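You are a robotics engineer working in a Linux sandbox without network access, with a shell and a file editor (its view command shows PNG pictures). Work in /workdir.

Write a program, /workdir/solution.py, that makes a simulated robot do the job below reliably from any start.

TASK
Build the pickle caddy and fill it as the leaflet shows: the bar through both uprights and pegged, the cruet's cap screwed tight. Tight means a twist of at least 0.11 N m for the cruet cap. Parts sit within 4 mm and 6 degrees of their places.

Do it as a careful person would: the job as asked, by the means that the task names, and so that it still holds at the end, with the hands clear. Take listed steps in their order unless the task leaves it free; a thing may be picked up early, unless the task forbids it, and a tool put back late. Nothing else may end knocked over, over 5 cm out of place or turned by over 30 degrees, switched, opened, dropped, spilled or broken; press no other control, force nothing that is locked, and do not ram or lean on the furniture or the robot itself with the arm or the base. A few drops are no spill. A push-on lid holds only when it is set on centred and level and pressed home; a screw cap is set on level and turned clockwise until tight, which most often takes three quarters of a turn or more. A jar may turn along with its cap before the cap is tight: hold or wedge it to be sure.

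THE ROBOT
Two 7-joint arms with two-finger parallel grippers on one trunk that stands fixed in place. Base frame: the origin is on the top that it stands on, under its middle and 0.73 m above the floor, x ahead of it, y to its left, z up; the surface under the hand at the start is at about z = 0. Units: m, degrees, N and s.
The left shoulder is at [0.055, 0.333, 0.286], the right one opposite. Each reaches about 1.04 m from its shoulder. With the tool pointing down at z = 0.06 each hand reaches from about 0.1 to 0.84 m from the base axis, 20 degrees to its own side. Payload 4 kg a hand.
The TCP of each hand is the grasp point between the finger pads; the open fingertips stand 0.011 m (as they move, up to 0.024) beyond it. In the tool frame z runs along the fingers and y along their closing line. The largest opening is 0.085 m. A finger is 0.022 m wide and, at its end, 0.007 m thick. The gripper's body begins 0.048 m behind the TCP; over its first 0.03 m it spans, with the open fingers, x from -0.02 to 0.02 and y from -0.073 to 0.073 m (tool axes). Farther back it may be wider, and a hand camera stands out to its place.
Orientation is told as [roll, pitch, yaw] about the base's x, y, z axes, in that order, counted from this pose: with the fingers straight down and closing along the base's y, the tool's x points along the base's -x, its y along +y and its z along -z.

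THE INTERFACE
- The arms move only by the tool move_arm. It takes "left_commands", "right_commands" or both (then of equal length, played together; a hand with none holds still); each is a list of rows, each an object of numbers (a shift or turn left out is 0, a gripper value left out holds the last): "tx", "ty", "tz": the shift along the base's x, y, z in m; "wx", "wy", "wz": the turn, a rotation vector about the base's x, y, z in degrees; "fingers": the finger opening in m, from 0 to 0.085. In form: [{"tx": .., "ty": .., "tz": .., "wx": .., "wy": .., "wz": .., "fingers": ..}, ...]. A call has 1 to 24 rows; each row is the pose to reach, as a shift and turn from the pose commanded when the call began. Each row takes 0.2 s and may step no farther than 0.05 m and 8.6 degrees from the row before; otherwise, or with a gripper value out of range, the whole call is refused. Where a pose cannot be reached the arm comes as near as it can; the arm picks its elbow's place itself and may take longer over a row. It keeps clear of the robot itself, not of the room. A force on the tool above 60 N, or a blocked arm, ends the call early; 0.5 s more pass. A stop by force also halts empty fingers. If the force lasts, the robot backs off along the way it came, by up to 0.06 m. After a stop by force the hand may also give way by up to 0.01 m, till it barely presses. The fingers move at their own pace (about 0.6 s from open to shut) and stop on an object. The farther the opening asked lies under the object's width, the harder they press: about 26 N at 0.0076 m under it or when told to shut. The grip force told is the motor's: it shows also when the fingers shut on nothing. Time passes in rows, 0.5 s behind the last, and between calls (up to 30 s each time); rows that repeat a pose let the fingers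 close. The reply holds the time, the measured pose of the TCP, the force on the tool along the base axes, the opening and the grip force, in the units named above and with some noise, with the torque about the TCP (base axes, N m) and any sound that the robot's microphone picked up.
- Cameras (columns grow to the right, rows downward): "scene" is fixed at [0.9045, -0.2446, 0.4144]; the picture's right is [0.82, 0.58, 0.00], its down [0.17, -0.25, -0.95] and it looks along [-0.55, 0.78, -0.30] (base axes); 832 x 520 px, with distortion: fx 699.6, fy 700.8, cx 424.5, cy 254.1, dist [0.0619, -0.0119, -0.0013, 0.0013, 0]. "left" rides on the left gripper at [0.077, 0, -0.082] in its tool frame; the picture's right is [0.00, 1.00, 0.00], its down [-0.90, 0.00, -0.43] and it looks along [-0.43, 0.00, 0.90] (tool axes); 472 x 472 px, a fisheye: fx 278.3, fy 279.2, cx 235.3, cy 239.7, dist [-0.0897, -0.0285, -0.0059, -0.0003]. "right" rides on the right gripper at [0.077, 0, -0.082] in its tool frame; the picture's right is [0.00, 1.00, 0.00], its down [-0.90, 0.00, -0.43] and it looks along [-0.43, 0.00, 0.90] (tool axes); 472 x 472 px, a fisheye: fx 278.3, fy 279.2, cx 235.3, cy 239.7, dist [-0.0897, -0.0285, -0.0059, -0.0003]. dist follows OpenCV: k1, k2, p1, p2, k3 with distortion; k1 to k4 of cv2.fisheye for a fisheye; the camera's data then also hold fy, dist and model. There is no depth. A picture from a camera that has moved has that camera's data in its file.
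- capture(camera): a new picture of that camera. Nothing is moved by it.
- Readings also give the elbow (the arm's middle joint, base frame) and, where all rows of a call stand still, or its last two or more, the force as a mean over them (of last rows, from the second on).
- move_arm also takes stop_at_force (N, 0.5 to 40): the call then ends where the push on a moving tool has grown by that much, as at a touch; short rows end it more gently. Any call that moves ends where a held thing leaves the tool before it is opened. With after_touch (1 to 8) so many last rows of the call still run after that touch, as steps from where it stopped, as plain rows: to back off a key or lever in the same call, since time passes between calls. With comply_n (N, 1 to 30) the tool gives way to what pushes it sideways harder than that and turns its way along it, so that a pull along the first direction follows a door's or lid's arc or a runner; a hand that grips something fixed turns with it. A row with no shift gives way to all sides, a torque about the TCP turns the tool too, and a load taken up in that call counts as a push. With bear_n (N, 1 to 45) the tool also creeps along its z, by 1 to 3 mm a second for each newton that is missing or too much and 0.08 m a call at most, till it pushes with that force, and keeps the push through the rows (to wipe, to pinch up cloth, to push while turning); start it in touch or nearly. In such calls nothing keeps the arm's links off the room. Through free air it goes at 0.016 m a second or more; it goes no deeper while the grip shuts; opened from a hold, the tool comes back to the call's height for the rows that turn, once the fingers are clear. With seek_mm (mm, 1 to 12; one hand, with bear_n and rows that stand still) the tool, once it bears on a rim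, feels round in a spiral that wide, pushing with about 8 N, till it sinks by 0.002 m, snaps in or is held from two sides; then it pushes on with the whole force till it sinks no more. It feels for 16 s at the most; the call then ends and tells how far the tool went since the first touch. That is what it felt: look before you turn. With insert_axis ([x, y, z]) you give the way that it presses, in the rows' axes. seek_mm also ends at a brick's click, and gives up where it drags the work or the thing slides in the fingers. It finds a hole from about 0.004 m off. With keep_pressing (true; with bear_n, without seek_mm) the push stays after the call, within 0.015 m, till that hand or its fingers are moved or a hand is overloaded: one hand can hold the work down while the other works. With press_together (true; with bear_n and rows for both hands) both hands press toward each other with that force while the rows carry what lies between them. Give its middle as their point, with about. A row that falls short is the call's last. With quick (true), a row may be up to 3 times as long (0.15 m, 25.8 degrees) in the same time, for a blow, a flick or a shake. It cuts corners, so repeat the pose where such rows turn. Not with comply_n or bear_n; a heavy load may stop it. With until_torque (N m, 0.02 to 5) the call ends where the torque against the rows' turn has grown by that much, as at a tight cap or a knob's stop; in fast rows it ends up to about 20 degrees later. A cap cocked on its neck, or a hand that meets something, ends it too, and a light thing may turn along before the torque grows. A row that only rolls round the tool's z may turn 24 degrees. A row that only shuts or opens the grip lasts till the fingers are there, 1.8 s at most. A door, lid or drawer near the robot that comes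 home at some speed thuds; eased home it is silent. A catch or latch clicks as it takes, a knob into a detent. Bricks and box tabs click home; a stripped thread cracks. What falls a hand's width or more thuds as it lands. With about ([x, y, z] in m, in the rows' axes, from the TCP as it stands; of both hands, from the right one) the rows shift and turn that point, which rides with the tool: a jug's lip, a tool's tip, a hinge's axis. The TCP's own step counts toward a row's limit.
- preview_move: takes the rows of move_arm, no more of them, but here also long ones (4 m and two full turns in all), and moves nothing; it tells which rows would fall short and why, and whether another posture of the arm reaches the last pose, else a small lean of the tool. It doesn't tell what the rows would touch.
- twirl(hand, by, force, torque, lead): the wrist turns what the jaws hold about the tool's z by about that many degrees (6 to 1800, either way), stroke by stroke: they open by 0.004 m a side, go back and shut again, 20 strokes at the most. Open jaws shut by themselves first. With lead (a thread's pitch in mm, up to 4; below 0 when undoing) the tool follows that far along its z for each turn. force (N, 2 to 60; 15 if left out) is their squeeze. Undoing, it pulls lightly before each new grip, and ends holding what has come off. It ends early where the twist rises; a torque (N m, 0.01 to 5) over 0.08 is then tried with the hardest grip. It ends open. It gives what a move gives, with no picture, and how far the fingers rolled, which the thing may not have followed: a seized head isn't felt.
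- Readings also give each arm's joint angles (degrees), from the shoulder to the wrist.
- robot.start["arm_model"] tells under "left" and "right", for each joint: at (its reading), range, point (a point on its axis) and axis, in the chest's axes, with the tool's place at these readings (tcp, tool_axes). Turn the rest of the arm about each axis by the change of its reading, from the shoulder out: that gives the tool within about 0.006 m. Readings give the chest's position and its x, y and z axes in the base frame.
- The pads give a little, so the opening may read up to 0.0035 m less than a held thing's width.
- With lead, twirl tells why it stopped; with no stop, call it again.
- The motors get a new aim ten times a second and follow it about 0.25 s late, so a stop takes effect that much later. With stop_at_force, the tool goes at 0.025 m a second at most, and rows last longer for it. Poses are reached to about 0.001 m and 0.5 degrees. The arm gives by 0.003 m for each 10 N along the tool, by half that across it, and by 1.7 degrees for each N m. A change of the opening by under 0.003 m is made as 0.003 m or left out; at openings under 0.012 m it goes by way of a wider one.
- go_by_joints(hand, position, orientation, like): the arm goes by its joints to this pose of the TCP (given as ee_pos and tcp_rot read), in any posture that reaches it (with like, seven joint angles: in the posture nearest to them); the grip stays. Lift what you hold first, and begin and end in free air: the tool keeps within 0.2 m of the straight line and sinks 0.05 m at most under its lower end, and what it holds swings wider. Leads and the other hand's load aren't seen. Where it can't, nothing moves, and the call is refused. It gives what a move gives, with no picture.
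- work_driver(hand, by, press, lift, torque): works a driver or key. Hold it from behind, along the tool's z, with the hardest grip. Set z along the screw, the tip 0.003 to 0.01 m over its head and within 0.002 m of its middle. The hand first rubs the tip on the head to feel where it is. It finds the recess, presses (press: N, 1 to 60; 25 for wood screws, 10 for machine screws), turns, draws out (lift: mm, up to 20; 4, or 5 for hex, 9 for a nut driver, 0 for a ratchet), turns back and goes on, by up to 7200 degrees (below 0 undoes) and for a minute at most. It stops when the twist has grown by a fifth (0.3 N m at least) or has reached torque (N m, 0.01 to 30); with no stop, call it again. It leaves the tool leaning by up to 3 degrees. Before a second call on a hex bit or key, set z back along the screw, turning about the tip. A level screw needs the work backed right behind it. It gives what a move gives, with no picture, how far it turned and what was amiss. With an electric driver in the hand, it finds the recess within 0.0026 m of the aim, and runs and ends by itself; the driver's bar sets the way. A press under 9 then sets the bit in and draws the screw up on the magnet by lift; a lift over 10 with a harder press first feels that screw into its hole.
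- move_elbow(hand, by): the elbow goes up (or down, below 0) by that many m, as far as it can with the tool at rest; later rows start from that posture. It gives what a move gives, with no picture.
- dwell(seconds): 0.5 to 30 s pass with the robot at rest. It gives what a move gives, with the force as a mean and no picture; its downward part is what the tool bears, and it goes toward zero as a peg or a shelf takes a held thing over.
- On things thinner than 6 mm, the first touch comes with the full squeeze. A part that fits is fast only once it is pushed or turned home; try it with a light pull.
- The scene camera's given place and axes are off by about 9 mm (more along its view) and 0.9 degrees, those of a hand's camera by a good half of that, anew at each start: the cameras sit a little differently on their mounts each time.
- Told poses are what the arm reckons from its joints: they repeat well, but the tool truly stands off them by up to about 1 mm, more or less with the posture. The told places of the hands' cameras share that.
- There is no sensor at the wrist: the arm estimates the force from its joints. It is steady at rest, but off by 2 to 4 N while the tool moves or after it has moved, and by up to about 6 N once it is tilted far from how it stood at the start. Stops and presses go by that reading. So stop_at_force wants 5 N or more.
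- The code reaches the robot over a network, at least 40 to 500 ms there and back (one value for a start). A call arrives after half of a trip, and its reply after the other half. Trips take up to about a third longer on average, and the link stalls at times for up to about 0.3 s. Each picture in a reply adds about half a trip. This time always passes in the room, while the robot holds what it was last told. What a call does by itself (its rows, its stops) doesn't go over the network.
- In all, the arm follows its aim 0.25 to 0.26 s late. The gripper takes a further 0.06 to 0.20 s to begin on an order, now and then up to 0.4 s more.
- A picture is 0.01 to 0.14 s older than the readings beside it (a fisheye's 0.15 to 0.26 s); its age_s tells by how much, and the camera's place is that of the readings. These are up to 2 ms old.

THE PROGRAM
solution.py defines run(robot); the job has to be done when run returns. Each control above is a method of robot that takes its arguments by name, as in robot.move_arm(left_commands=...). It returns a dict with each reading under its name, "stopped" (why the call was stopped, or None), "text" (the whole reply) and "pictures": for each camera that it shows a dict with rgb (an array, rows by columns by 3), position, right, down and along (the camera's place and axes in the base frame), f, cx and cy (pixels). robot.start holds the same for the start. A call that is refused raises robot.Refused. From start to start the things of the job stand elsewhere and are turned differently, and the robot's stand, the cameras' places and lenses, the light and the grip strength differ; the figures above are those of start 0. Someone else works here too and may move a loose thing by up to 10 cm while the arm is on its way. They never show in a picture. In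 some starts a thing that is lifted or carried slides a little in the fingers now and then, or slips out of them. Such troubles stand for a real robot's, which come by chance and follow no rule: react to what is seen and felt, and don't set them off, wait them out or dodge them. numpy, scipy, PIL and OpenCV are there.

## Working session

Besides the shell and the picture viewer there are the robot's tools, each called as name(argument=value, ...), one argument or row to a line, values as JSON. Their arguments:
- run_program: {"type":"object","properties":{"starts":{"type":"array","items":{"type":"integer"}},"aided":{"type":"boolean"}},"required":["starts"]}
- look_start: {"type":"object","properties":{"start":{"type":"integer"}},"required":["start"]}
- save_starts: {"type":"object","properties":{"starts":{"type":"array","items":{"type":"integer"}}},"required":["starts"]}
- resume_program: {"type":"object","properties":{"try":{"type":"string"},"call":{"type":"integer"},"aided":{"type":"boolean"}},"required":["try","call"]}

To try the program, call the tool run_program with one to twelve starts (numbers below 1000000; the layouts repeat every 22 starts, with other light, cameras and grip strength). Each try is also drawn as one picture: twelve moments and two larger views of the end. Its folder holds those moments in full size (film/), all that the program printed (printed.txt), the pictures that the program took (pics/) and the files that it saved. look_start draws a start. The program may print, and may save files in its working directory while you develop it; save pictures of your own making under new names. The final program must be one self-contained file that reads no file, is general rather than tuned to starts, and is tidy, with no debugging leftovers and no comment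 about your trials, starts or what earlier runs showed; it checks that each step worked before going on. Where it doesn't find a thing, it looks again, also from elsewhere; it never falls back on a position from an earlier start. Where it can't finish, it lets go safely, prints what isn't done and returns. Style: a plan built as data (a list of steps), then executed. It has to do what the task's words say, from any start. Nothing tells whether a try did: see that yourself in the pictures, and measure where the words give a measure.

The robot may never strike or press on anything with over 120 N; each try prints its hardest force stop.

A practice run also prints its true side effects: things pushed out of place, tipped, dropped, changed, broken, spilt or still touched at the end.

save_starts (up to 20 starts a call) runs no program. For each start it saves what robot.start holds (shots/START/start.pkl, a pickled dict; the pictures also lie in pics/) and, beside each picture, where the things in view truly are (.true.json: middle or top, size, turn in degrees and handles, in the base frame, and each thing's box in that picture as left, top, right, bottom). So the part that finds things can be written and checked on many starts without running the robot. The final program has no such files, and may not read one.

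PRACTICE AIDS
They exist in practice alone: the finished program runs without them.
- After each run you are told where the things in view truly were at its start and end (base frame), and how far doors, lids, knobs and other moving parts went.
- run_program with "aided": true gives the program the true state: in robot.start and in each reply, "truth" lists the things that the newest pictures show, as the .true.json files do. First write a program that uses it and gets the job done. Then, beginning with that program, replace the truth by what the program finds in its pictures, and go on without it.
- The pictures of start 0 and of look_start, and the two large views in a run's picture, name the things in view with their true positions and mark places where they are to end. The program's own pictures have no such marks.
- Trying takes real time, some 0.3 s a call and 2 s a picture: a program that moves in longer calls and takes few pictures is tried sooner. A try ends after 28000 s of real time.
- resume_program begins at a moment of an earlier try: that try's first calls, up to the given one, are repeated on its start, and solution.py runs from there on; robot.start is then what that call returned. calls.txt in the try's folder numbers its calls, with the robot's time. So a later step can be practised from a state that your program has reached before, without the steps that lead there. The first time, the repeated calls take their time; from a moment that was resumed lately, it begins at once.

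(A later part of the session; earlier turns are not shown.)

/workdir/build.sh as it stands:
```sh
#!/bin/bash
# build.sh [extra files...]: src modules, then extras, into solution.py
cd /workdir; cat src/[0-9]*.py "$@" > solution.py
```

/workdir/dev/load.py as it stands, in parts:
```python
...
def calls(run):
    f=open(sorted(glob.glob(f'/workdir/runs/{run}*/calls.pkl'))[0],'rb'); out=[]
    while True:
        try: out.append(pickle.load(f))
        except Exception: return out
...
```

```bash
cd /workdir; cat dev/wedge.py; cat dev/mkwedge.py; grep "until_\|WEDGE" runs/037_start86/log.txt | cut -c1-260 | head -40; cat runs/037_start86/printed.txt | head -40
```

```text
def _tell(w,tag,cap=True):
    R=w.robot
    if cap: R.capture(camera='left')
    T={x['name']:x for x in R.truth}; b,c,k=T['caddy base'],T['soy cruet'],T['cruet cap']
    print('%-7s rel %.0f cruet %s y%.0f t%d cap %s y%.0f base %s %.0f | tcp %s F %s'%(tag,(c['yaw']-k['yaw']-_REL0-400)%360+400,_r(c['centre'],1000,0),c['yaw'],c['tilt'],_r(k['centre'],1000,0),k['yaw'],_r(b['centre'][:2],1000,0),b['yaw'],_r(w.arm.pose[:3,3]),_r(w.arm.force,1)))

def _stroke(worker, start, angle, push, wedge, rot=1, way=90, step=8):
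    arm, cap, R = worker.arm, worker.things["cap"], worker.robot
    def grasp():
        return frame(carry(cap.pose, CAP_GRIP.tool(0, 0)[:3, 3]), start[:3, :3])
    worker.move(grasp(), 10 * MM)
    worker.see_base([worker.look()])
    _tell(worker,'N%d w%.0f'%(push,wedge/DEG),False)
    if not push: return
    worker.move(grasp(), 10 * MM)
    worker.close_on(cap, CAP_GRIP)
    worker.note_seat(cap)
    out=worker.base.pose[:3,:3]@level(way*DEG)
    foot = worker.things["cruet"].pose[:3, 3] + 9 * MM * Z
    lean=turn(wedge * np.cross(Z,out))
    home=arm.pose
    goal=shifted(turned(arm.pose, lean, foot), -0.3 * MM * push * Z)
    if not rot: goal=frame(goal[:3,3],home[:3,:3])
    worker.move(goal)
    p0=arm.pose; t0=arm.torque[2]
    arm.play([arm.pose] * 2 + line(arm.pose, arm.pose @ frame(rotation=turn(angle * Z)),angle=step*DEG),bear_n=push,insert_axis=[0.,0.,-1.],until_torque=_UT)
    print('        turned %.0f Tz %.2f %.2f %s'%(gap_between(p0,arm.pose)[1]/DEG,t0,arm.torque[2],(arm.stopped or '')[:90]))
    if _MID: _tell(worker,' turned')
    worker.ease_off()
    worker.move(turned(arm.pose, lean.T, foot) if rot else shifted(arm.pose,(home-goal)[:3,3]*(1,1,0)))
    worker.let_go(0)

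_MID=True
_UT=0.25
def _exp(w,robot):
    step=PLAN[7]
    w.load=None
    w.things['cap'].pose=step.seat(w); w.note_seat(w.things['cap'])
    start, angle = free_stroke(w, step.seat(w))
    for push,wedge,*more in _SEQ+[(0,0)]:
        _stroke(w,start,45*DEG,push,wedge*DEG,*more)
"""mkwedge.py RUN CAPTURE REL0 SEQ"""
import sys,pickle,subprocess
sys.argv,a=sys.argv[:1],sys.argv[1:]
src=open('/workdir/dev/mkres.py').read().split('run,name=')[0]; exec(src)
S=states(a[0])
open('/workdir/dev/_res.py','w').write(f'''
_ST={plain(S[int(a[1])])!r}
_REL0={a[2]}
_SEQ={a[3]}
def _main(robot):
    if robot.start['t']<1: return _run(robot)
    w=Worker(robot); _restore(w,_ST); _exp(w,robot)
''')
subprocess.run(['/workdir/build.sh','dev/trace.py','dev/_res.py','dev/wedge.py'])
  #7 move 8 bear_n=13 until_=0.25 t584 (343.1 615.3 104.3) (9.8 -4.3 -65.2) F(-1.7 -0.5 12.3) T(-0.17 -0.41 0.10) op31.4 (-35 26 23 120 -35 34 -32) 
  #19 move 8 bear_n=13 until_=0.25 t594 (340.0 614.6 104.8) (6.4 -10.7 -29.1) F(-0.8 -0.2 3.1) T(0.03 -0.13 0.00) op31.1 (-30 27 30 122 -44 35 -58) ['stopped in row 5 (left hand): the torque grew by the amount asked; the commanded pose is now the measured one'
  #29 move 8 bear_n=13 until_=0.25 t604 (340.1 614.6 105.0) (11.1 -6.3 -59.5) F(-2.7 0.2 2.3) T(-0.05 -0.25 -0.16) op31.1 (-37 26 22 122 -39 33 -32) ['stopped in row 8 (left hand): the torque grew by the amount asked; the commanded pose is now the measured one
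  #39 move 8 bear_n=13 until_=0.25 t616 (340.3 615.2 105.1) (10.8 -6.2 -57.2) F(-1.5 0.6 0.1) T(-0.04 -0.10 0.03) op31.4 (-35 26 24 122 -39 33 -34) ['stopped in row 8 (left hand): the torque grew by the amount asked; the commanded pose is now the measured one'
  #49 move 8 bear_n=13 until_=0.25 t625 (339.2 614.6 108.3) (6.2 -12.2 -25.2) F(-1.2 -1.8 1.9) T(0.28 0.08 -0.06) op31.4 (-31 26 31 123 -46 35 -59) ['stopped in row 4 (left hand): the torque grew by the amount asked; the commanded pose is now the measured one'
  #59 move 8 bear_n=13 until_=0.25 t633 (356.2 614.6 106.4) (0.0 -0.2 -25.7) F(-1.6 -1.8 0.5) T(0.33 0.05 0.05) op31.1 (-14 34 43 111 -32 47 -79) ['stopped in row 5 (left hand): the torque grew by the amount asked; the commanded pose is now the measured one']
  #69 move 8 bear_n=13 until_=0.25 t641 (356.0 614.9 105.9) (0.3 0.0 -25.9) F(-1.4 0.0 2.9) T(0.03 -0.33 -0.14) op31.1 (-14 34 43 111 -32 47 -79) ['stopped in row 5 (left hand): the torque grew by the amount asked; the commanded pose is now the measured one']
N13 w10 rel 701 cruet (355 614 55) y-52 t0 cap (355 614 94) y73 base (391 650) 90 | tcp (356.9 613.5 107.6) F (-0.5 0.2 2.0)
        turned 45 Tz 0.07 0.10 
 turned rel 718 cruet (352 613 57) y-66 t8 cap (346 611 96) y42 base (391 650) 90 | tcp (343.1 615.3 104.3) F (-1.7 -0.5 12.3)
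N13 w12 rel 719 cruet (354 615 55) y-65 t0 cap (354 615 94) y42 base (391 650) 90 | tcp (355.7 613.9 104.4) F (-0.9 0.7 1.5)
        turned 8 Tz -0.21 0.00 stopped in row 5 (left hand): the torque grew by the amount asked; the commanded pose is n
 turned rel 718 cruet (351 614 58) y-61 t10 cap (344 613 97) y47 base (391 650) 90 | tcp (340.0 614.6 104.8) F (-0.8 -0.2 3.1)
N13 w12 rel 718 cruet (355 614 55) y-60 t0 cap (355 614 94) y48 base (391 650) 90 | tcp (357.7 615.0 105.8) F (-1.3 0.1 1.2)
        turned 39 Tz 0.08 -0.16 stopped in row 8 (left hand): the torque grew by the amount asked; the commanded pose is n
 turned rel 721 cruet (350 613 58) y-87 t11 cap (343 612 97) y18 base (391 650) 90 | tcp (340.1 614.6 105.0) F (-2.7 0.2 2.3)
N13 w12 rel 721 cruet (354 615 55) y-89 t0 cap (354 615 94) y16 base (391 650) 90 | tcp (356.8 614.3 106.6) F (-0.9 0.5 2.7)
        turned 37 Tz 0.01 0.03 stopped in row 8 (left hand): the torque grew by the amount asked; the commanded pose is n
 turned rel 721 cruet (350 613 58) y-115 t10 cap (344 612 96) y-10 base (391 650) 90 | tcp (340.3 615.2 105.1) F (-1.5 0.6 0.1)
N13 w13 rel 721 cruet (355 614 55) y-115 t0 cap (355 614 94) y-10 base (391 650) 90 | tcp (357.2 613.9 105.5) F (-1.6 -0.4 0.1)
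        turned 4 Tz -0.22 -0.06 stopped in row 4 (left hand): the torque grew by the amount asked; the commanded pose is n
 turned rel 721 cruet (350 614 58) y-115 t10 cap (344 614 97) y-10 base (391 650) 90 | tcp (339.2 614.6 108.3) F (-1.2 -1.8 1.9)
N13 w0  rel 721 cruet (354 614 55) y-116 t0 cap (354 614 94) y-11 base (391 650) 90 | tcp (358.3 613.7 108.0) F (-1.2 0.4 0.0)
        turned 6 Tz -0.12 0.05 stopped in row 5 (left hand): the torque grew by the amount asked; the commanded pose is n
 turned rel 720 cruet (355 615 55) y-117 t0 cap (355 615 94) y-11 base (391 650) 90 | tcp (356.2 614.6 106.4) F (-1.6 -1.8 0.5)
N13 w0  rel 720 cruet (355 615 55) y-117 t0 cap (355 615 94) y-11 base (391 650) 90 | tcp (356.1 614.3 105.6) F (-1.2 -0.9 2.2)
        turned 6 Tz -0.17 -0.14 stopped in row 5 (left hand): the torque grew by the amount asked; the commanded pose is n
 turned rel 721 cruet (355 615 55) y-117 t0 cap (355 615 94) y-12 base (391 650) 90 | tcp (356.0 614.9 105.9) F (-1.4 0.0 2.9)
N0 w0   rel 721 cruet (355 615 55) y-117 t0 cap (355 615 94) y-12 base (391 650) 90 | tcp (355.7 614.8 105.9) F (-0.8 0.1 0.5)
```

```bash
cd /workdir; grep "until_" runs/010_start8/log.txt | cut -c1-330 | head -30; ls runs | cut -c1-3 | sort | uniq -c | tr '\n' ' '
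```

```text
  #5 move 14 {'bear_n': 15, 'until_torque': 0.2} t99 [416.9, 662.0, 107.1] [0.0, 0.2, -104.9] F [-4.6, -1.0, 14.0] T [-0.09, -0.3, -0.11] op31.6 g24 [-42, 36, 0, 94, 0, 48, -31] 
  #6 move 14 {'bear_n': 15, 'until_torque': 0.2} t102 [417.9, 661.7, 106.8] [-0.1, 0.0, -147.0] F [-0.9, -1.3, 1.1] T [0.06, -0.01, 0.02] op31.6 g24 [-49, 37, -10, 94, 8, 49, 2] ['stopped in row 12 (left hand): the torque grew by the amount asked; the commanded pose is now the measured one']
  #12 move 14 {'bear_n': 15, 'until_torque': 0.2} t110 [417.3, 661.4, 106.0] [-0.5, 0.0, -77.8] F [-0.8, -0.3, 0.5] T [0.02, -0.07, 0.11] op31.6 g26 [-36, 37, 10, 94, -7, 49, -52] ['stopped in row 8 (left hand): the torque grew by the amount asked; the commanded pose is now the measured one']
      1 002       1 004       1 005       1 006      12 007       1 008       1 009       1 010       1 011       1 012       1 013       1 014       1 015       1 016       4 017       1 018       1 019       1 020       1 021       1 022      12 023      12 024       1 025      12 026      12 027      12 028       1 029      12 030      12 031       8 032      12 033       1 034       1 035       1 036       1 037      12 038      12 039      12 040 
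```

```bash
cd /workdir; grep -v "^  #" runs/040_start102/log.txt | sed -n '/==== STEP peg 1/,$p' | cut -c1-190 | head -90
```

```text
==== STEP peg 1 call 646 t1144
FIND_STRAYS set()
SEE_BASE base (418.0 689.4 24.0) T0.0 err(-0.0 0.4 0.0) trueT0 yawerr0.1 sc(86) cpu0
SEE_BAR bar (417.3 688.7 142.0) T0.0 err(0.3 -0.3 0.0) trueT0 yawerr0.1 seat(-0.7 -0.6 130.0) sc(71) cpu0
LOCATE 0.82 peg 1 (478.2 356.7 38.0) T0.3 err(0.2 -0.3 -0.0) trueT0 yawerr-0.8 sc(83 82 8 22) cpu0
TAKE peg 1 cost2.1 grip[0, 0, 44] tilt0 roll4>-45
TAKE peg 1 (478.1 356.9 38.1) T0.3 err(0.1 -0.1 0.1) trueT0 yawerr-0.4 sc(90 84) cpu0
DROP peg 1 row 8 of 19 (429.2 542.0 210.9)
!!!! TROUBLE the peg 1 slipped out of the fingers
RECOVER 
FIND_STRAYS set()
SEE_BASE base (417.9 689.2 24.0) T0.0 err(-0.1 0.2 0.0) trueT0 yawerr0.1 sc(85) cpu0
SEE_BAR bar (417.0 688.6 142.0) T0.0 err(-0.0 -0.4 0.0) trueT0 yawerr0.1 seat(-1.0 -0.5 130.0) sc(67) cpu0
LOCATE 0.64 peg 1 (401.7 573.6 15.5) T90.0 err(-0.3 -0.4 -0.5) trueT90 yawerr-6.2 sc(22 21 17 13 15 22) cpu1
LOCATE 0.75 peg 1 (402.0 573.9 15.4) T90.0 err(-0.0 -0.1 -0.6) trueT90 yawerr14.7 sc(76 75 20 75 32) cpu0
SET_RIGHT peg 1
TAKE peg 1 cost26.8 grip[0, 0, 8] tilt0 roll-104>-18
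TAKE peg 1 (402.1 573.9 15.6) T89.7 err(0.1 -0.1 -0.4) trueT90 yawerr-12.8 sc(42 63) cpu0
SEE_LOAD True slide0.0 peg 1 (400.1 525.4 40.4) T90.4 err(0.1 -0.6 0.4) trueT91 yawerr-46.9 inhand(-7.6 0.4 22.7)(57.3 0.3 0.4) sc(75) cpu0
LOCATE 0.82 peg 1 (398.9 524.8 15.8) T89.7 err(-0.1 -0.2 -0.2) trueT90 yawerr31.6 sc(83 82 26 82 27) cpu0
TAKE peg 1 cost30.3 grip[0, 0, 28] tilt33 roll168>59
TAKE peg 1 (398.9 524.9 15.9) T89.4 err(-0.1 -0.1 -0.1) trueT90 yawerr28.2 sc(82 77) cpu0
SEE_LOAD True slide0.0 peg 1 (477.5 358.8 76.7) T0.5 err(-1.5 -0.2 -0.3) trueT0 yawerr0.3 inhand(22.1 0.9 45.3)(-47.8 0.1 -31.5) sc(62) cpu0
INSERT height 0.1 sc(62) cpu0
LOCATE 0.83 peg 1 (478.2 356.8 38.1) T0.2 err(0.2 -0.2 0.1) trueT0 yawerr-0.1 sc(83 83 14 18) cpu0
TAKE peg 1 cost2.1 grip[0, 0, 44] tilt0 roll3>-45
TAKE peg 1 (478.2 356.7 38.0) T0.2 err(0.2 -0.3 -0.0) trueT0 yawerr-0.4 sc(91 85) cpu0
SEE_BASE base (418.0 689.8 24.0) T0.0 err(-0.0 0.8 0.0) trueT0 yawerr-0.0 sc(87) cpu0
SEE_LOAD True slide0.0 peg 1 (318.3 675.0 197.9) T0.1 err(0.3 0.0 -0.1) trueT0 yawerr0.3 inhand(-1.8 0.0 63.6)(0.3 0.1 -57.3) sc(79) cpu0
SEE_BAR bar (417.1 689.2 142.0) T0.0 err(0.1 0.2 0.0) trueT0 yawerr0.2 seat(-1.0 -0.5 130.0) sc(68) cpu0
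INSERT height -0.7 sc(87 79 68) cpu0
SEE_BASE base (417.9 689.5 24.0) T0.0 err(-0.1 0.5 0.0) trueT0 yawerr0.1 sc(91) cpu0
IS_SEATED True peg 1 (317.8 676.1 154.0) T0.0 err(-1.2 -0.9 0.0) trueT0 yawerr0.3 sc(77) cpu0
==== DONE peg 1 t1349
==== STEP peg 2 call 743 t1349
FIND_STRAYS set()
SEE_BASE base (418.1 689.4 24.0) T0.0 err(0.1 0.4 0.0) trueT0 yawerr0.1 sc(92) cpu0
SEE_BAR bar (416.6 689.3 142.0) T0.0 err(-0.4 0.3 0.0) trueT0 yawerr-0.1 seat(-1.6 0.0 130.0) sc(76) cpu0
LOCATE 0.80 peg 2 (477.2 936.6 38.0) T0.3 err(-0.8 -0.4 -0.0) trueT0 yawerr-0.6 sc(82 80 24 17) cpu0
TAKE peg 2 cost7.9 grip[0, 0, 45] tilt10 roll-37>35
TAKE peg 2 (477.3 936.7 37.9) T0.5 err(-0.7 -0.3 -0.1) trueT0 yawerr-0.2 sc(83 78) cpu0
DROP peg 2 row 9 of 17 (516.3 776.2 233.8)
!!!! TROUBLE the peg 2 slipped out of the fingers
RECOVER 
FIND_STRAYS set()
SEE_BASE base (418.2 689.2 24.0) T0.0 err(0.2 0.2 0.0) trueT0 yawerr0.1 sc(94) cpu0
SEE_BAR bar (416.8 689.2 142.0) T0.0 err(-0.2 0.2 0.0) trueT0 yawerr-0.1 seat(-1.4 0.2 130.0) sc(74) cpu0
LOCATE 0.73 peg 2 (536.5 702.1 21.4) T140.3 err(0.5 -1.9 -1.6) trueT142 yawerr-0.0 sc(30 31 66 24 73 22) cpu4
LOCATE 0.77 peg 2 (535.7 703.9 22.2) T142.5 err(-0.3 -0.1 -0.8) trueT142 yawerr-1.1 sc(76 77 9 77 12) cpu0
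SET_RIGHT peg 2
GET_HELP False peg 2 (535.7 703.9 22.2) T142.5 err(-0.3 -0.1 -0.8) trueT142 yawerr-1.1 sc() cpu0
GET_HELP False peg 2 (535.7 703.9 22.2) T142.5 err(-0.3 -0.1 -0.8) trueT142 yawerr-1.1 sc() cpu0
DRAG peg 2 (535.7 703.9 22.2) T142.5 err(-0.3 -0.1 -0.8) trueT142 yawerr-1.1
DRAG True peg 2 (550.7 729.9 22.2) T142.5 err(14.7 25.9 -0.8) trueT142 yawerr-1.1 sc() cpu18
LOCATE 0.72 peg 2 (550.7 698.0 3.4) T89.9 err(-0.3 0.0 -0.6) trueT90 yawerr-83.0 sc(19 22 18 36 72 21) cpu1
SET_RIGHT peg 2
GET_HELP False peg 2 (550.7 698.0 3.4) T89.9 err(-0.3 0.0 -0.6) trueT90 yawerr-83.0 sc() cpu0
GET_HELP False peg 2 (550.7 698.0 3.4) T89.9 err(-0.3 0.0 -0.6) trueT90 yawerr-83.0 sc() cpu0
DRAG peg 2 (550.7 698.0 3.4) T89.9 err(-0.3 0.0 -0.6) trueT90 yawerr-83.0
DRAG True peg 2 (550.7 778.0 3.4) T89.9 err(-0.3 80.0 -0.6) trueT90 yawerr-83.0 sc() cpu11
LOCATE 0.49 peg 2 (546.3 776.6 3.3) T90.3 err(1.3 -0.4 -0.7) trueT90 yawerr18.1 sc(44 23 33 32 25 21) cpu3
SET_RIGHT peg 2
TAKE peg 2 cost27.8 grip[0, 0, 52] tilt0 roll-8>-78
TAKE peg 2 (545.7 776.6 3.4) T90.1 err(0.7 -0.4 -0.6) trueT90 yawerr-62.3 sc(73 62) cpu0
SEE_LOAD True slide0.0 peg 2 (348.0 844.0 39.4) T90.0 err(1.0 0.0 -0.6) trueT90 yawerr-87.5 inhand(-53.6 0.5 23.2)(57.3 -0.0 -0.0) sc(50 39 26 16 12 10) cpu0
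LOCATE 0.64 peg 2 (345.7 845.3 15.8) T89.7 err(0.7 0.3 -0.2) trueT90 yawerr74.1 sc(65 64 20 63 29) cpu0
TAKE peg 2 cost23.1 grip[0, 0, 25] tilt45 roll-59>74
TAKE peg 2 (345.7 845.3 15.7) T89.9 err(0.7 0.3 -0.3) trueT90 yawerr59.7 sc(78 67) cpu0
SEE_LOAD True slide-0.0 peg 2 (477.3 935.6 76.0) T0.1 err(-0.7 -0.4 -0.0) trueT0 yawerr-0.4 inhand(-17.8 0.6 49.6)(40.6 0.3 -40.5) sc(71) cpu0
INSERT height 0.0 sc(71) cpu0
LOCATE 0.79 peg 2 (477.7 937.4 37.9) T0.3 err(-0.3 -0.6 -0.1) trueT0 yawerr0.3 sc(80 79 13 33) cpu0
TAKE peg 2 cost8.3 grip[0, 0, 45] tilt10 roll59>35
TAKE peg 2 (477.8 937.2 37.8) T0.2 err(-0.2 -0.8 -0.2) trueT0 yawerr0.5 sc(88 83) cpu0
SEE_BASE base (417.9 689.2 24.0) T0.0 err(-0.1 0.2 0.0) trueT0 yawerr0.2 sc(85) cpu0
SEE_LOAD True slide0.0 peg 2 (516.7 701.3 197.2) T0.0 err(-1.3 -0.7 -1.8) trueT1 yawerr-0.5 inhand(-8.4 -0.2 63.7)(10.0 0.1 -56.4) sc(77) cpu0
SEE_BAR bar (416.4 690.3 142.0) T0.0 err(-7.6 8.3 -9.0) trueT6 yawerr-4.9 seat(-1.4 1.3 130.0) sc(25) cpu0
SEE_BASE base (418.3 689.4 24.0) T0.0 err(0.3 -0.6 0.0) trueT0 yawerr0.1 sc(81) cpu0
SEE_LOAD True slide0.0 peg 2 (516.9 702.7 188.5) T0.5 err(-0.1 -0.3 -1.5) trueT0 yawerr-0.0 inhand(-8.1 -0.0 63.7)(10.0 0.1 -56.4) sc(76) cpu0
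SEE_BAR bar (416.8 690.8 142.0) T0.0 err(-8.2 7.8 -9.0) trueT6 yawerr-4.9 seat(-1.4 1.5 130.0) sc(25) cpu0
SEE_BASE base (417.9 689.2 24.0) T0.0 err(-0.1 -0.8 0.0) trueT0 yawerr0.1 sc(84) cpu0
SEE_LOAD True slide-0.0 peg 2 (517.0 702.7 188.2) T0.2 err(-1.0 -0.3 -1.8) trueT1 yawerr-0.1 inhand(-8.1 0.7 63.7)(10.0 0.1 -56.4) sc(70) cpu0
SEE_BAR bar (416.4 690.6 142.0) T0.0 err(-8.6 7.6 -9.0) trueT6 yawerr-4.9 seat(-1.4 1.5 130.0) sc(20) cpu0
SEE_BASE base (417.9 689.3 24.0) T0.0 err(-0.1 -0.7 0.0) trueT0 yawerr0.0 sc(83) cpu0
SEE_LOAD True slide-0.0 peg 2 (517.6 702.8 188.2) T0.0 err(-0.4 -0.2 -1.8) trueT1 yawerr0.3 inhand(-8.5 0.5 63.7)(10.0 0.1 -56.4) sc(72) cpu0
SEE_BAR bar (416.3 691.1 142.0) T0.0 err(-9.7 8.1 -9.0) trueT6 yawerr-4.9 seat(-1.4 1.9 130.0) sc(25) cpu0
SEE_BASE base (418.0 689.1 24.0) T0.0 err(-0.0 -0.9 0.0) trueT0 yawerr0.2 sc(86) cpu0
SEE_LOAD True slide-0.0 peg 2 (514.8 702.8 188.1) T0.1 err(-1.2 -1.2 -1.9) trueT1 yawerr-0.3 inhand(-8.6 0.7 63.6)(10.0 0.1 -56.4) sc(70) cpu0
SEE_BAR bar (416.4 690.9 142.0) T0.0 err(-8.6 7.9 -9.0) trueT6 yawerr-4.8 seat(-1.4 2.0 130.0) sc(25) cpu0
SEE_BASE base (417.9 689.2 24.0) T0.0 err(-0.1 -0.8 0.0) trueT0 yawerr0.2 sc(83) cpu0
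SEE_LOAD True slide-0.0 peg 2 (516.2 701.2 182.6) T0.4 err(-0.8 -0.8 -1.4) trueT1 yawerr0.3 inhand(-8.2 0.8 63.7)(10.0 0.1 -56.4) sc(65) cpu0
```

```bash
cd /workdir/dev; export OMP_NUM_THREADS=1 OPENBLAS_NUM_THREADS=1; cat load.py | head -50; cat > t50.py <<'EOF'
import pickle,sys,numpy as np
run,names,c0,c1=sys.argv[1],sys.argv[2].split(','),int(sys.argv[3]),int(sys.argv[4])
f=open('/workdir/runs/%s/calls.pkl'%run,'rb'); n=-1; last=None
while True:
    try: name,k,r=pickle.load(f)
    except Exception: break
    n+=1
    if c0<=n<=c1 and not isinstance(r,str) and r.get('truth'):
        s=' | '.join('%s %s y%.0f t%d'%(x['name'][-7:],np.round(np.array(x['centre'])*1000).astype(int).tolist(),x['yaw'],x['tilt']) for x in r['truth'] if any(m in x['name'] for m in names))
        if s!=last: print(n,s)
        last=s
EOF
python3 t50.py 040_start102 bar,upright 743 900
```

```text
import glob,pickle,sys,json,time,os
sys.path.insert(0,'/workdir/dev')
from v import sheet,grid
exec(''.join(open(f).read() for f in sorted(glob.glob('/workdir/src/[0-9]*.py'))))
def tool_of(r,side='left'):
    return frame(r[side+'_ee_pos'],Rotation.from_euler('xyz',r[side+'_tcp_rot'],degrees=True).as_matrix()@np.diag([-1.,1,-1]))
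TN={'caddy base':'base','white pickle crock':'white crock','blue pickle crock':'blue crock','soy cruet':'cruet','chilli shaker':'shaker','caddy upright':'upright','locking peg':'peg','carrying bar':'bar','white crock lid':'white lid','blue crock lid':'blue lid','cruet cap':'cap','pickle caddy leaflet':'leaflet','black board':'board'}
def truths(lists):
    T={}
    for L in lists:
        for t in L or []:
            if t['name'] in TN: T[(TN[t['name']],round(t['centre'][1],1) if TN[t['name']] in('upright','peg') else 0)]=t
    out={}
    for (n,_),t in sorted(T.items()):
        if n in('upright','peg'): n=n+(' 2' if n+' 1' in out else ' 1')
        out[n]=t
    return out
def true_thing(n,t):
    s,p=PARTS[n]; R=turn(Z*t['yaw']*DEG)
    return Thing(n,s,p,frame(np.array(t['centre'])-R@s.middle,R))
def survey_data(s):
    d=pickle.load(open(glob.glob(f'/workdir/runs/007_start{s}/log.pkl')[0],'rb')); m=Mount()
    V=[View(l['pic'],tool_of(l['read']),l['read']['left_opening'],m) for l in d['log']]
    return V,m,truths([d['start']['truth']]+[l['truth'] for l in d['log']])
SURV=[1,2,3,4,6,7,9,10,11,12,13,17]
def draw(v,things,box=None,scale=4,others=True,focus=None):
    im=cv2.resize(v.rgb,None,fx=scale,fy=scale,interpolation=cv2.INTER_CUBIC)
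    for t in things:
        o=Outline(v,t,[x for x in things if x is not t] if others else [])
        if len(o):
            for p,r in zip(v.pixels(carry(t.pose,o.points)),o.rim): cv2.circle(im,tuple(np.rint((p+0.5)*scale-0.5).astype(int)),1,(0,255,0) if r else (0,255,255),-1)
    if box:
        c=v.pixels(things[0].centre if focus is None else focus)*scale; h=box*scale//2
        im=cv2.copyMakeBorder(im,2*h,2*h,2*h,2*h,0); c=np.clip(c,-h,472*scale+h).astype(int)+2*h
        im=im[c[1]-h:c[1]+h,c[0]-h:c[0]+h]
    return im
def calls(run):
    f=open(sorted(glob.glob(f'/workdir/runs/{run}*/calls.pkl'))[0],'rb'); out=[]
    while True:
        try: out.append(pickle.load(f))
        except Exception: return out
def run_views(run,m=None,cam='left'):
    m=m or Mount(); V={}; last=None
    for i,(n,kw,r) in enumerate(calls(run)):
        if isinstance(r,str): continue
        if 'left_ee_pos' in r: last=r
        if n=='capture' and kw['camera']==cam:
            V[i]=View(r['pictures'][cam],tool_of(last,cam),last[cam+'_opening'],m); V[i].truth=r.get('truth')
    return V,m
def states(run):
743 upright [330, 678, 91] y7 t0 | upright [506, 700, 91] y7 t0 | ing bar [417, 689, 142] y-173 t0
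788 upright [344, 666, 120] y15 t5 | upright [509, 704, 92] y7 t4 | ing bar [425, 687, 158] y-167 t10
789 upright [346, 665, 109] y15 t7 | upright [508, 701, 91] y7 t2 | ing bar [423, 683, 151] y-168 t6
800 upright [346, 665, 109] y15 t7 | upright [508, 701, 91] y7 t2 | ing bar [424, 682, 151] y-168 t6
862 upright [347, 665, 109] y15 t7 | upright [508, 701, 91] y7 t2 | ing bar [424, 683, 151] y-168 t6
863 upright [347, 665, 109] y15 t8 | upright [508, 701, 91] y7 t2 | ing bar [425, 683, 151] y-168 t6
866 upright [347, 665, 109] y15 t7 | upright [508, 701, 91] y7 t2 | ing bar [424, 683, 151] y-168 t6
867 upright [347, 666, 109] y15 t8 | upright [509, 701, 91] y7 t2 | ing bar [425, 683, 151] y-168 t6
870 upright [347, 666, 109] y15 t8 | upright [508, 701, 91] y7 t2 | ing bar [425, 683, 151] y-168 t6
871 upright [347, 665, 109] y15 t8 | upright [508, 701, 91] y7 t2 | ing bar [425, 683, 151] y-168 t6
872 upright [348, 666, 109] y15 t9 | upright [509, 701, 91] y7 t2 | ing bar [426, 683, 151] y-168 t6
876 upright [348, 666, 109] y15 t9 | upright [508, 701, 91] y7 t2 | ing bar [427, 683, 151] y-168 t6
877 upright [347, 666, 109] y15 t8 | upright [507, 701, 91] y7 t1 | ing bar [425, 683, 151] y-168 t6
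880 upright [349, 666, 109] y15 t9 | upright [508, 701, 91] y7 t2 | ing bar [427, 684, 151] y-168 t6
881 upright [350, 666, 108] y15 t11 | upright [508, 701, 91] y7 t2 | ing bar [430, 684, 151] y-168 t6
882 upright [350, 666, 108] y15 t10 | upright [507, 701, 91] y7 t1 | ing bar [429, 684, 151] y-168 t6
885 upright [349, 666, 109] y15 t10 | upright [506, 701, 91] y8 t1 | ing bar [428, 684, 151] y-168 t6
886 upright [351, 667, 108] y15 t11 | upright [507, 701, 91] y7 t1 | ing bar [430, 684, 151] y-168 t6
887 upright [351, 666, 108] y15 t11 | upright [506, 701, 91] y8 t0 | ing bar [429, 684, 151] y-168 t6
888 upright [350, 666, 108] y15 t11 | upright [506, 701, 91] y7 t0 | ing bar [429, 684, 151] y-168 t6
890 upright [351, 667, 108] y15 t11 | upright [507, 701, 91] y7 t1 | ing bar [430, 684, 151] y-168 t6
891 upright [352, 667, 108] y15 t11 | upright [508, 701, 91] y7 t2 | ing bar [431, 684, 151] y-168 t6
892 upright [353, 667, 108] y15 t12 | upright [508, 701, 91] y7 t2 | ing bar [432, 685, 151] y-168 t6
895 upright [350, 666, 109] y15 t9 | upright [505, 701, 91] y8 t0 | ing bar [427, 684, 151] y-168 t6
896 upright [350, 666, 109] y15 t10 | upright [505, 701, 91] y7 t0 | ing bar [427, 684, 151] y-168 t6
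897 upright [349, 666, 109] y15 t9 | upright [505, 700, 92] y7 t1 | ing bar [426, 684, 151] y-168 t6
898 upright [353, 667, 108] y15 t12 | upright [508, 701, 91] y7 t2 | ing bar [432, 685, 151] y-168 t6
```

```bash
cd /workdir; W=250 ; sed -n "/  #744 /,/  #800 /p" runs/040_start102/log.txt | grep -v "dwel" | sed -E 's/-0\.0+([ )])/0\1/g' | cut -c1-220 | tail -62; python3 dev/t50.py 040_start102 bar,upright,peg 760 790 | cut -c1-250
```

```text
SEE_BAR bar (416.6 689.3 142.0) T0.0 err(-0.4 0.3 0.0) trueT0 yawerr-0.1 seat(-1.6 0.0 130.0) sc(76) cpu0
  #750 move 7  t1363 (450.4 924.7 132.3) (2.1 17.9 -150.0) F(-0.2 -0.2 -1.5) T(0.01 0.04 -0.10) op16.0 (-56 54 13 57 -26 58 45) 
  #752 capt
  #753 move 6  t1366 (465.4 908.9 131.6) (-17.7 4.1 169.7) F(-0.8 -1.0 0.1) T(0.04 -0.13 -0.19) op16.0 (-47 51 14 64 -9 49 68) 
  #755 capt
LOCATE 0.80 peg 2 (477.2 936.6 38.0) T0.3 err(-0.8 -0.4 0) trueT0 yawerr-0.6 sc(82 80 24 17) cpu0
TAKE peg 2 cost7.9 grip[0, 0, 45] tilt10 roll-37>35
  #756 move 14  t1374 (476.5 924.8 124.8) (-0.3 10.0 -90.7) F(-1.8 -1.2 -0.2) T(0.21 -0.31 -0.34) op42.0 (-43 64 35 38 -27 75 -26) 
  #758 capt
  #759 move 1  t1377 (478.3 926.3 115.5) (-0.1 10.5 -90.3) F(-3.0 -1.6 0.0) T(0.26 -0.64 -0.14) op42.0 (-43 64 35 39 -27 73 -27) 
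  #760 move 9 stop_a=8 t1379 (476.9 933.5 74.3) (-0.6 10.3 -90.4) F(-1.7 -1.9 0.1) T(0.39 -0.39 -0.02) op42.0 (-43 68 34 39 -27 70 -27) 
  #761 move 1  t1381 (476.8 933.7 74.8) (-0.6 10.3 -90.3) F(-1.7 -1.9 0.0) T(0.38 -0.38 -0.01) op24.5 (-43 68 34 39 -27 70 -27) 
TAKE peg 2 (477.3 936.7 37.9) T0.5 err(-0.7 -0.3 -0.1) trueT0 yawerr-0.2 sc(83 78) cpu0
  #762 move 4  t1382 (476.4 933.3 98.7) (-0.6 10.3 -90.3) F(-1.6 -1.3 -1.4) T(0.32 -0.34 -0.25) op24.5 (-44 67 34 37 -26 73 -27) 
  #763 move 11  t1385 (516.3 776.2 233.8) (-0.1 10.3 -148.3) F(-0.1 -0.9 -0.2) T(0.24 -0.12 -0.03) op30.0 (-35 42 23 61 -20 70 25) ['heard: thud']
DROP peg 2 row 9 of 17 (516.3 776.2 233.8)
  #764 move 1  t1387 (516.2 776.7 234.2) (-0.1 10.3 -148.2) F(-0.4 -1.1 -0.2) T(0.27 -0.16 -0.05) op16.0 (-35 42 23 61 -20 70 25) 
!!!! TROUBLE the peg 2 slipped out of the fingers
RECOVER 
  #765 move 3  t1388 (512.1 773.9 263.6) (-0.1 10.3 -148.2) F(-0.6 -1.8 -0.2) T(0.15 -0.18 -0.04) op16.0 (-35 40 23 59 -19 74 24) 
FIND_STRAYS set()
  #766 move 3  t1390 (515.7 700.5 252.8) (0.0 -0.1 -150.0) F(-0.6 0.6 -1.3) T(-0.16 -0.04 -0.10) op16.0 (-29 42 23 57 -15 84 18) 
  #768 capt
  #769 move 11  t1395 (516.1 701.7 252.5) (-0.2 -0.2 -69.9) F(-1.1 -1.7 -0.4) T(0.19 -0.18 -0.17) op16.0 (-22 45 41 57 -28 87 -55) 
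  #771 capt
SEE_BASE base (418.2 689.2 24.0) T0.0 err(0.2 0.2 0.0) trueT0 yawerr0.1 sc(94) cpu0
SEE_BAR bar (416.8 689.2 142.0) T0.0 err(-0.2 0.2 0.0) trueT0 yawerr-0.1 seat(-1.4 0.2 130.0) sc(74) cpu0
  #772 move 8  t1400 (518.5 778.0 136.2) (0.1 -0.1 -70.2) F(-0.6 -0.6 -0.6) T(0.02 -0.17 -0.11) op16.0 (-30 57 40 54 -33 78 -48) 
  #774 capt
  #775 move 11  t1405 (519.7 777.7 135.8) (0.0 0.0 -149.8) F(-0.5 -0.3 -0.6) T(-0.27 -0.10 -0.25) op16.0 (-36 55 22 53 -19 75 24) 
  #777 capt
LOCATE 0.73 peg 2 (536.5 702.1 21.4) T140.3 err(0.5 -1.9 -1.6) trueT142 yawerr0 sc(30 31 66 24 73 22) cpu4
  #778 move 16  t1416 (552.5 662.1 153.1) (-5.3 -17.2 130.8) F(-0.2 -2.2 0.0) T(0.33 -0.18 -0.23) op16.0 (-18 46 14 70 9 64 74) 
  #780 capt
  #781 move 8  t1421 (505.5 626.6 133.8) (-26.1 -25.6 115.7) F(-2.0 -3.0 0.5) T(0.31 -0.28 -0.18) op16.0 (0 33 27 115 50 14 43) 
  #783 capt
LOCATE 0.77 peg 2 (535.7 703.9 22.2) T142.5 err(-0.3 -0.1 -0.8) trueT142 yawerr-1.1 sc(76 77 9 77 12) cpu0
SET_RIGHT peg 2
GET_HELP False peg 2 (535.7 703.9 22.2) T142.5 err(-0.3 -0.1 -0.8) trueT142 yawerr-1.1 sc() cpu0
GET_HELP False peg 2 (535.7 703.9 22.2) T142.5 err(-0.3 -0.1 -0.8) trueT142 yawerr-1.1 sc() cpu0
DRAG peg 2 (535.7 703.9 22.2) T142.5 err(-0.3 -0.1 -0.8) trueT142 yawerr-1.1
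  #784 move 13  t1456 (552.7 683.7 116.3) (3.0 -21.8 149.6) F(-0.7 -0.5 0.2) T(0.05 -0.29 -0.24) op0.0 (-23 62 13 43 6 89 60) 
  #785 move 1  t1457 (553.0 683.5 115.8) (2.9 -21.7 149.6) F(-0.5 -0.7 0.3) T(0.05 -0.32 -0.24) op0.0 (-23 62 13 44 6 88 60) 
  #786 move 9 stop_a=8 t1460 (538.0 690.6 78.0) (3.0 -21.8 149.0) F(-0.8 -1.1 0.8) T(0.18 -0.35 -0.35) op0.0 (-24 62 12 50 7 82 60) 
  #787 move 6 stop_a=7 t1462 (536.2 690.6 66.8) (3.0 -21.8 149.5) F(-1.3 -1.5 0.1) T(0.16 -0.42 -0.28) op0.0 (-24 63 12 51 6 80 59) 
  #788 move 15 bear_n=7 t1465 (553.6 715.4 54.0) (2.4 -22.1 149.7) F(-1.0 -5.2 5.6) T(0.47 -0.26 -0.33) op0.0 (-26 68 13 41 6 84 60) 
  #789 move 4  t1467 (568.4 709.3 95.6) (3.0 -21.8 149.5) F(-0.4 -1.0 -0.6) T(0.10 -0.35 -0.22) op0.0 (-26 68 12 32 6 93 61) 
DRAG True peg 2 (550.7 729.9 22.2) T142.5 err(14.7 25.9 -0.8) trueT142 yawerr-1.1 sc() cpu18
  #790 move 18  t1473 (539.4 757.8 116.3) (16.4 -8.4 -131.3) F(1.1 0.6 -1.0) T(-0.28 -0.06 -0.11) op0.0 (-48 63 5 40 -21 87 4) 
  #792 capt
  #793 move 10  t1478 (578.7 718.2 115.7) (-14.2 -10.8 -148.5) F(-0.2 -1.8 0.2) T(0.17 -0.21 -0.36) op0.0 (-27 68 17 29 -1 94 4) 
  #795 capt
LOCATE 0.72 peg 2 (550.7 698.0 3.4) T89.9 err(-0.3 0.0 -0.6) trueT90 yawerr-83.0 sc(19 22 18 36 72 21) cpu1
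SET_RIGHT peg 2
GET_HELP False peg 2 (550.7 698.0 3.4) T89.9 err(-0.3 0.0 -0.6) trueT90 yawerr-83.0 sc() cpu0
GET_HELP False peg 2 (550.7 698.0 3.4) T89.9 err(-0.3 0.0 -0.6) trueT90 yawerr-83.0 sc() cpu0
DRAG peg 2 (550.7 698.0 3.4) T89.9 err(-0.3 0.0 -0.6) trueT90 yawerr-83.0
  #796 move 11  t1498 (580.9 680.5 79.7) (-9.4 20.3 -91.6) F(-1.0 -1.1 1.5) T(0.14 -0.37 -0.36) op0.0 (-8 58 34 66 -8 60 -59) 
  #797 move 1  t1499 (580.8 680.3 77.8) (-8.6 20.1 -91.4) F(-1.4 -1.4 0.8) T(0.18 -0.46 -0.41) op0.0 (-8 58 34 67 -8 59 -59) 
  #798 move 9 stop_a=8 t1502 (574.5 694.3 40.4) (-8.9 20.5 -91.9) F(-2.9 -1.9 0.5) T(0.19 -0.65 -0.44) op0.0 (-9 61 33 68 -8 54 -58) 
  #799 move 6 stop_a=7 t1504 (574.4 697.6 31.0) (-8.6 20.2 -91.5) F(-1.8 -2.2 3.4) T(0.27 -0.41 -0.31) op0.0 (-10 62 33 68 -9 53 -58) 
  #800 move 24 bear_n=7 t1509 (575.2 752.9 30.4) (-8.6 20.2 -91.5) F(-1.5 -3.8 7.5) T(0.20 -0.29 -0.33) op0.0 (-16 65 32 60 -9 56 -55) 
760 upright [330, 678, 91] y7 t0 | ing peg [319, 677, 154] y-173 t0 | upright [506, 700, 91] y7 t0 | ing peg [478, 937, 38] y90 t0 | ing bar [417, 689, 142] y-173 t0
761 upright [330, 678, 91] y7 t0 | ing peg [319, 677, 154] y-173 t0 | upright [506, 700, 91] y7 t0 | ing peg [477, 937, 38] y90 t1 | ing bar [417, 689, 142] y-173 t0
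762 upright [330, 678, 91] y7 t0 | ing peg [319, 677, 154] y-173 t0 | upright [506, 700, 91] y7 t0 | ing peg [477, 937, 62] y90 t1 | ing bar [417, 689, 142] y-173 t0
763 upright [330, 678, 91] y7 t0 | ing peg [319, 677, 154] y-173 t0 | upright [506, 700, 91] y7 t0 | ing peg [550, 713, 32] y19 t168 | ing bar [417, 689, 142] y-173 t0
764 upright [330, 678, 91] y7 t0 | ing peg [319, 677, 154] y-173 t0 | upright [506, 700, 91] y7 t0 | ing peg [536, 704, 23] y41 t142 | ing bar [417, 689, 142] y-173 t0
787 upright [330, 678, 91] y7 t0 | ing peg [319, 677, 154] y-173 t0 | upright [506, 700, 91] y7 t0 | ing peg [539, 704, 22] y38 t139 | ing bar [417, 689, 142] y-173 t0
788 upright [344, 666, 120] y15 t5 | ing peg [333, 665, 185] y-167 t10 | upright [509, 704, 92] y7 t4 | ing peg [551, 698, 4] y9 t90 | ing bar [425, 687, 158] y-167 t10
789 upright [346, 665, 109] y15 t7 | ing peg [329, 662, 174] y-167 t6 | upright [508, 701, 91] y7 t2 | ing peg [551, 698, 4] y9 t90 | ing bar [423, 683, 151] y-168 t6
```

```bash
cd /workdir; grep -v "^  #" runs/040_start110/log.txt | sed -n '/==== STEP peg 2/,$p' | cut -c1-170 | head -50
```

```text
==== STEP peg 2 call 899 t1618
FIND_STRAYS set()
SEE_BASE base (354.6 734.2 24.0) T0.0 err(1.6 0.2 0.0) trueT0 yawerr0.1 sc(90) cpu0
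SEE_BAR bar (354.2 732.8 142.0) T0.0 err(1.2 -0.2 0.0) trueT0 yawerr0.2 seat(-1.4 0.2 130.0) sc(80) cpu0
LOCATE 0.71 peg 2 (471.4 939.8 38.0) T0.4 err(1.4 -0.2 0.0) trueT0 yawerr-1.9 sc(71 71 16 16) cpu0
TAKE peg 2 cost7.1 grip[0, 0, 45] tilt10 roll-35>-29
TAKE peg 2 (471.4 939.8 38.1) T0.7 err(1.4 -0.2 0.1) trueT0 yawerr-1.3 sc(83 78) cpu0
DROP peg 2 row 9 of 11 (364.5 828.7 248.6)
!!!! TROUBLE the peg 2 slipped out of the fingers
RECOVER 
FIND_STRAYS set()
SEE_BASE base (354.6 734.2 24.0) T0.0 err(1.6 0.2 0.0) trueT0 yawerr0.1 sc(90) cpu0
SEE_BAR bar (354.3 733.5 142.0) T0.0 err(1.3 -0.5 0.0) trueT0 yawerr0.2 seat(-0.7 0.3 130.0) sc(75) cpu0
LOCATE 0.06 peg 2 (365.2 832.1 61.5) T0.2 err(2.2 1.1 -92.5) trueT0 yawerr0.0 sc(0 0 0 0 0 0) cpu3
LOCATE 0.05 peg 2 (365.2 832.1 61.5) T0.2 err(2.2 1.1 -92.5) trueT0 yawerr0.0 sc(0 0 0 0 0 0) cpu3
LOCATE 0.05 peg 2 (449.7 813.5 38.0) T0.3 err(86.7 -17.5 -116.0) trueT0 yawerr-2.7 sc(0 0 0 0 0 0) cpu3
LOCATE 0.03 peg 2 (449.7 813.5 38.0) T0.3 err(86.7 -17.5 -116.0) trueT0 yawerr-2.7 sc(0 0 0 0 0 0) cpu2
!!!! TROUBLE the peg 2 is not to be seen
RECOVER 
FIND_STRAYS {'peg 2'}
LOCATE 0.03 peg 2 (449.7 813.5 38.0) T0.3 err(86.7 -17.5 -116.0) trueT0 yawerr-2.7 sc(0 0 0 0 0 0) cpu3
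SEE_BASE base (354.4 734.3 24.0) T0.0 err(1.4 0.3 0.0) trueT0 yawerr0.1 sc(87) cpu0
SEE_BAR bar (354.3 733.7 142.0) T0.0 err(1.3 -0.3 0.0) trueT0 yawerr0.2 seat(-0.6 0.1 130.0) sc(64) cpu0
LOCATE 0.03 peg 2 (449.7 813.5 38.0) T0.3 err(86.7 -17.5 -116.0) trueT0 yawerr-2.7 sc(0 0 0 0 0 0) cpu3
LOCATE 0.03 peg 2 (449.7 813.5 38.0) T0.3 err(86.7 -17.5 -116.0) trueT0 yawerr-2.7 sc(0 0 0 0 0 0) cpu3
LOCATE 0.05 peg 2 (451.8 813.4 38.0) T0.2 err(88.8 -17.6 -116.0) trueT0 yawerr-4.7 sc(0 0 0 0 0 0) cpu3
LOCATE 0.03 peg 2 (451.8 813.4 38.0) T0.2 err(88.8 -17.6 -116.0) trueT0 yawerr-4.7 sc(0 0 0 0 0 0) cpu3
!!!! TROUBLE the peg 2 is not to be seen
RECOVER 
FIND_STRAYS {'peg 2'}
LOCATE 0.19 peg 2 (451.8 813.4 38.0) T0.2 err(88.8 -17.6 -116.0) trueT0 yawerr-4.7 sc(10 14 46 12 8 11) cpu3
SEE_BASE base (354.5 734.1 24.0) T0.0 err(1.5 0.1 0.0) trueT0 yawerr0.1 sc(88) cpu0
SEE_BAR bar (354.2 733.4 142.0) T0.0 err(1.2 -0.6 0.0) trueT0 yawerr0.2 seat(-0.7 0.2 130.0) sc(67) cpu0
LOCATE 0.03 peg 2 (451.8 813.4 38.0) T0.2 err(88.8 -17.6 -116.0) trueT0 yawerr-4.7 sc(0 0 0 0 0 0) cpu3
LOCATE 0.03 peg 2 (451.8 813.4 38.0) T0.2 err(88.8 -17.6 -116.0) trueT0 yawerr-4.7 sc(0 0 0 0 0 0) cpu3
LOCATE 0.05 peg 2 (449.7 814.3 38.0) T0.2 err(86.7 -16.7 -116.0) trueT0 yawerr-3.2 sc(0 0 0 0 0 0) cpu3
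LOCATE 0.03 peg 2 (449.7 814.3 38.0) T0.2 err(86.7 -16.7 -116.0) trueT0 yawerr-3.2 sc(0 0 0 0 0 0) cpu3
!!!! TROUBLE the peg 2 is not to be seen
==== FAILED peg 2 t1987
RECOVER 
RECOVER 
```

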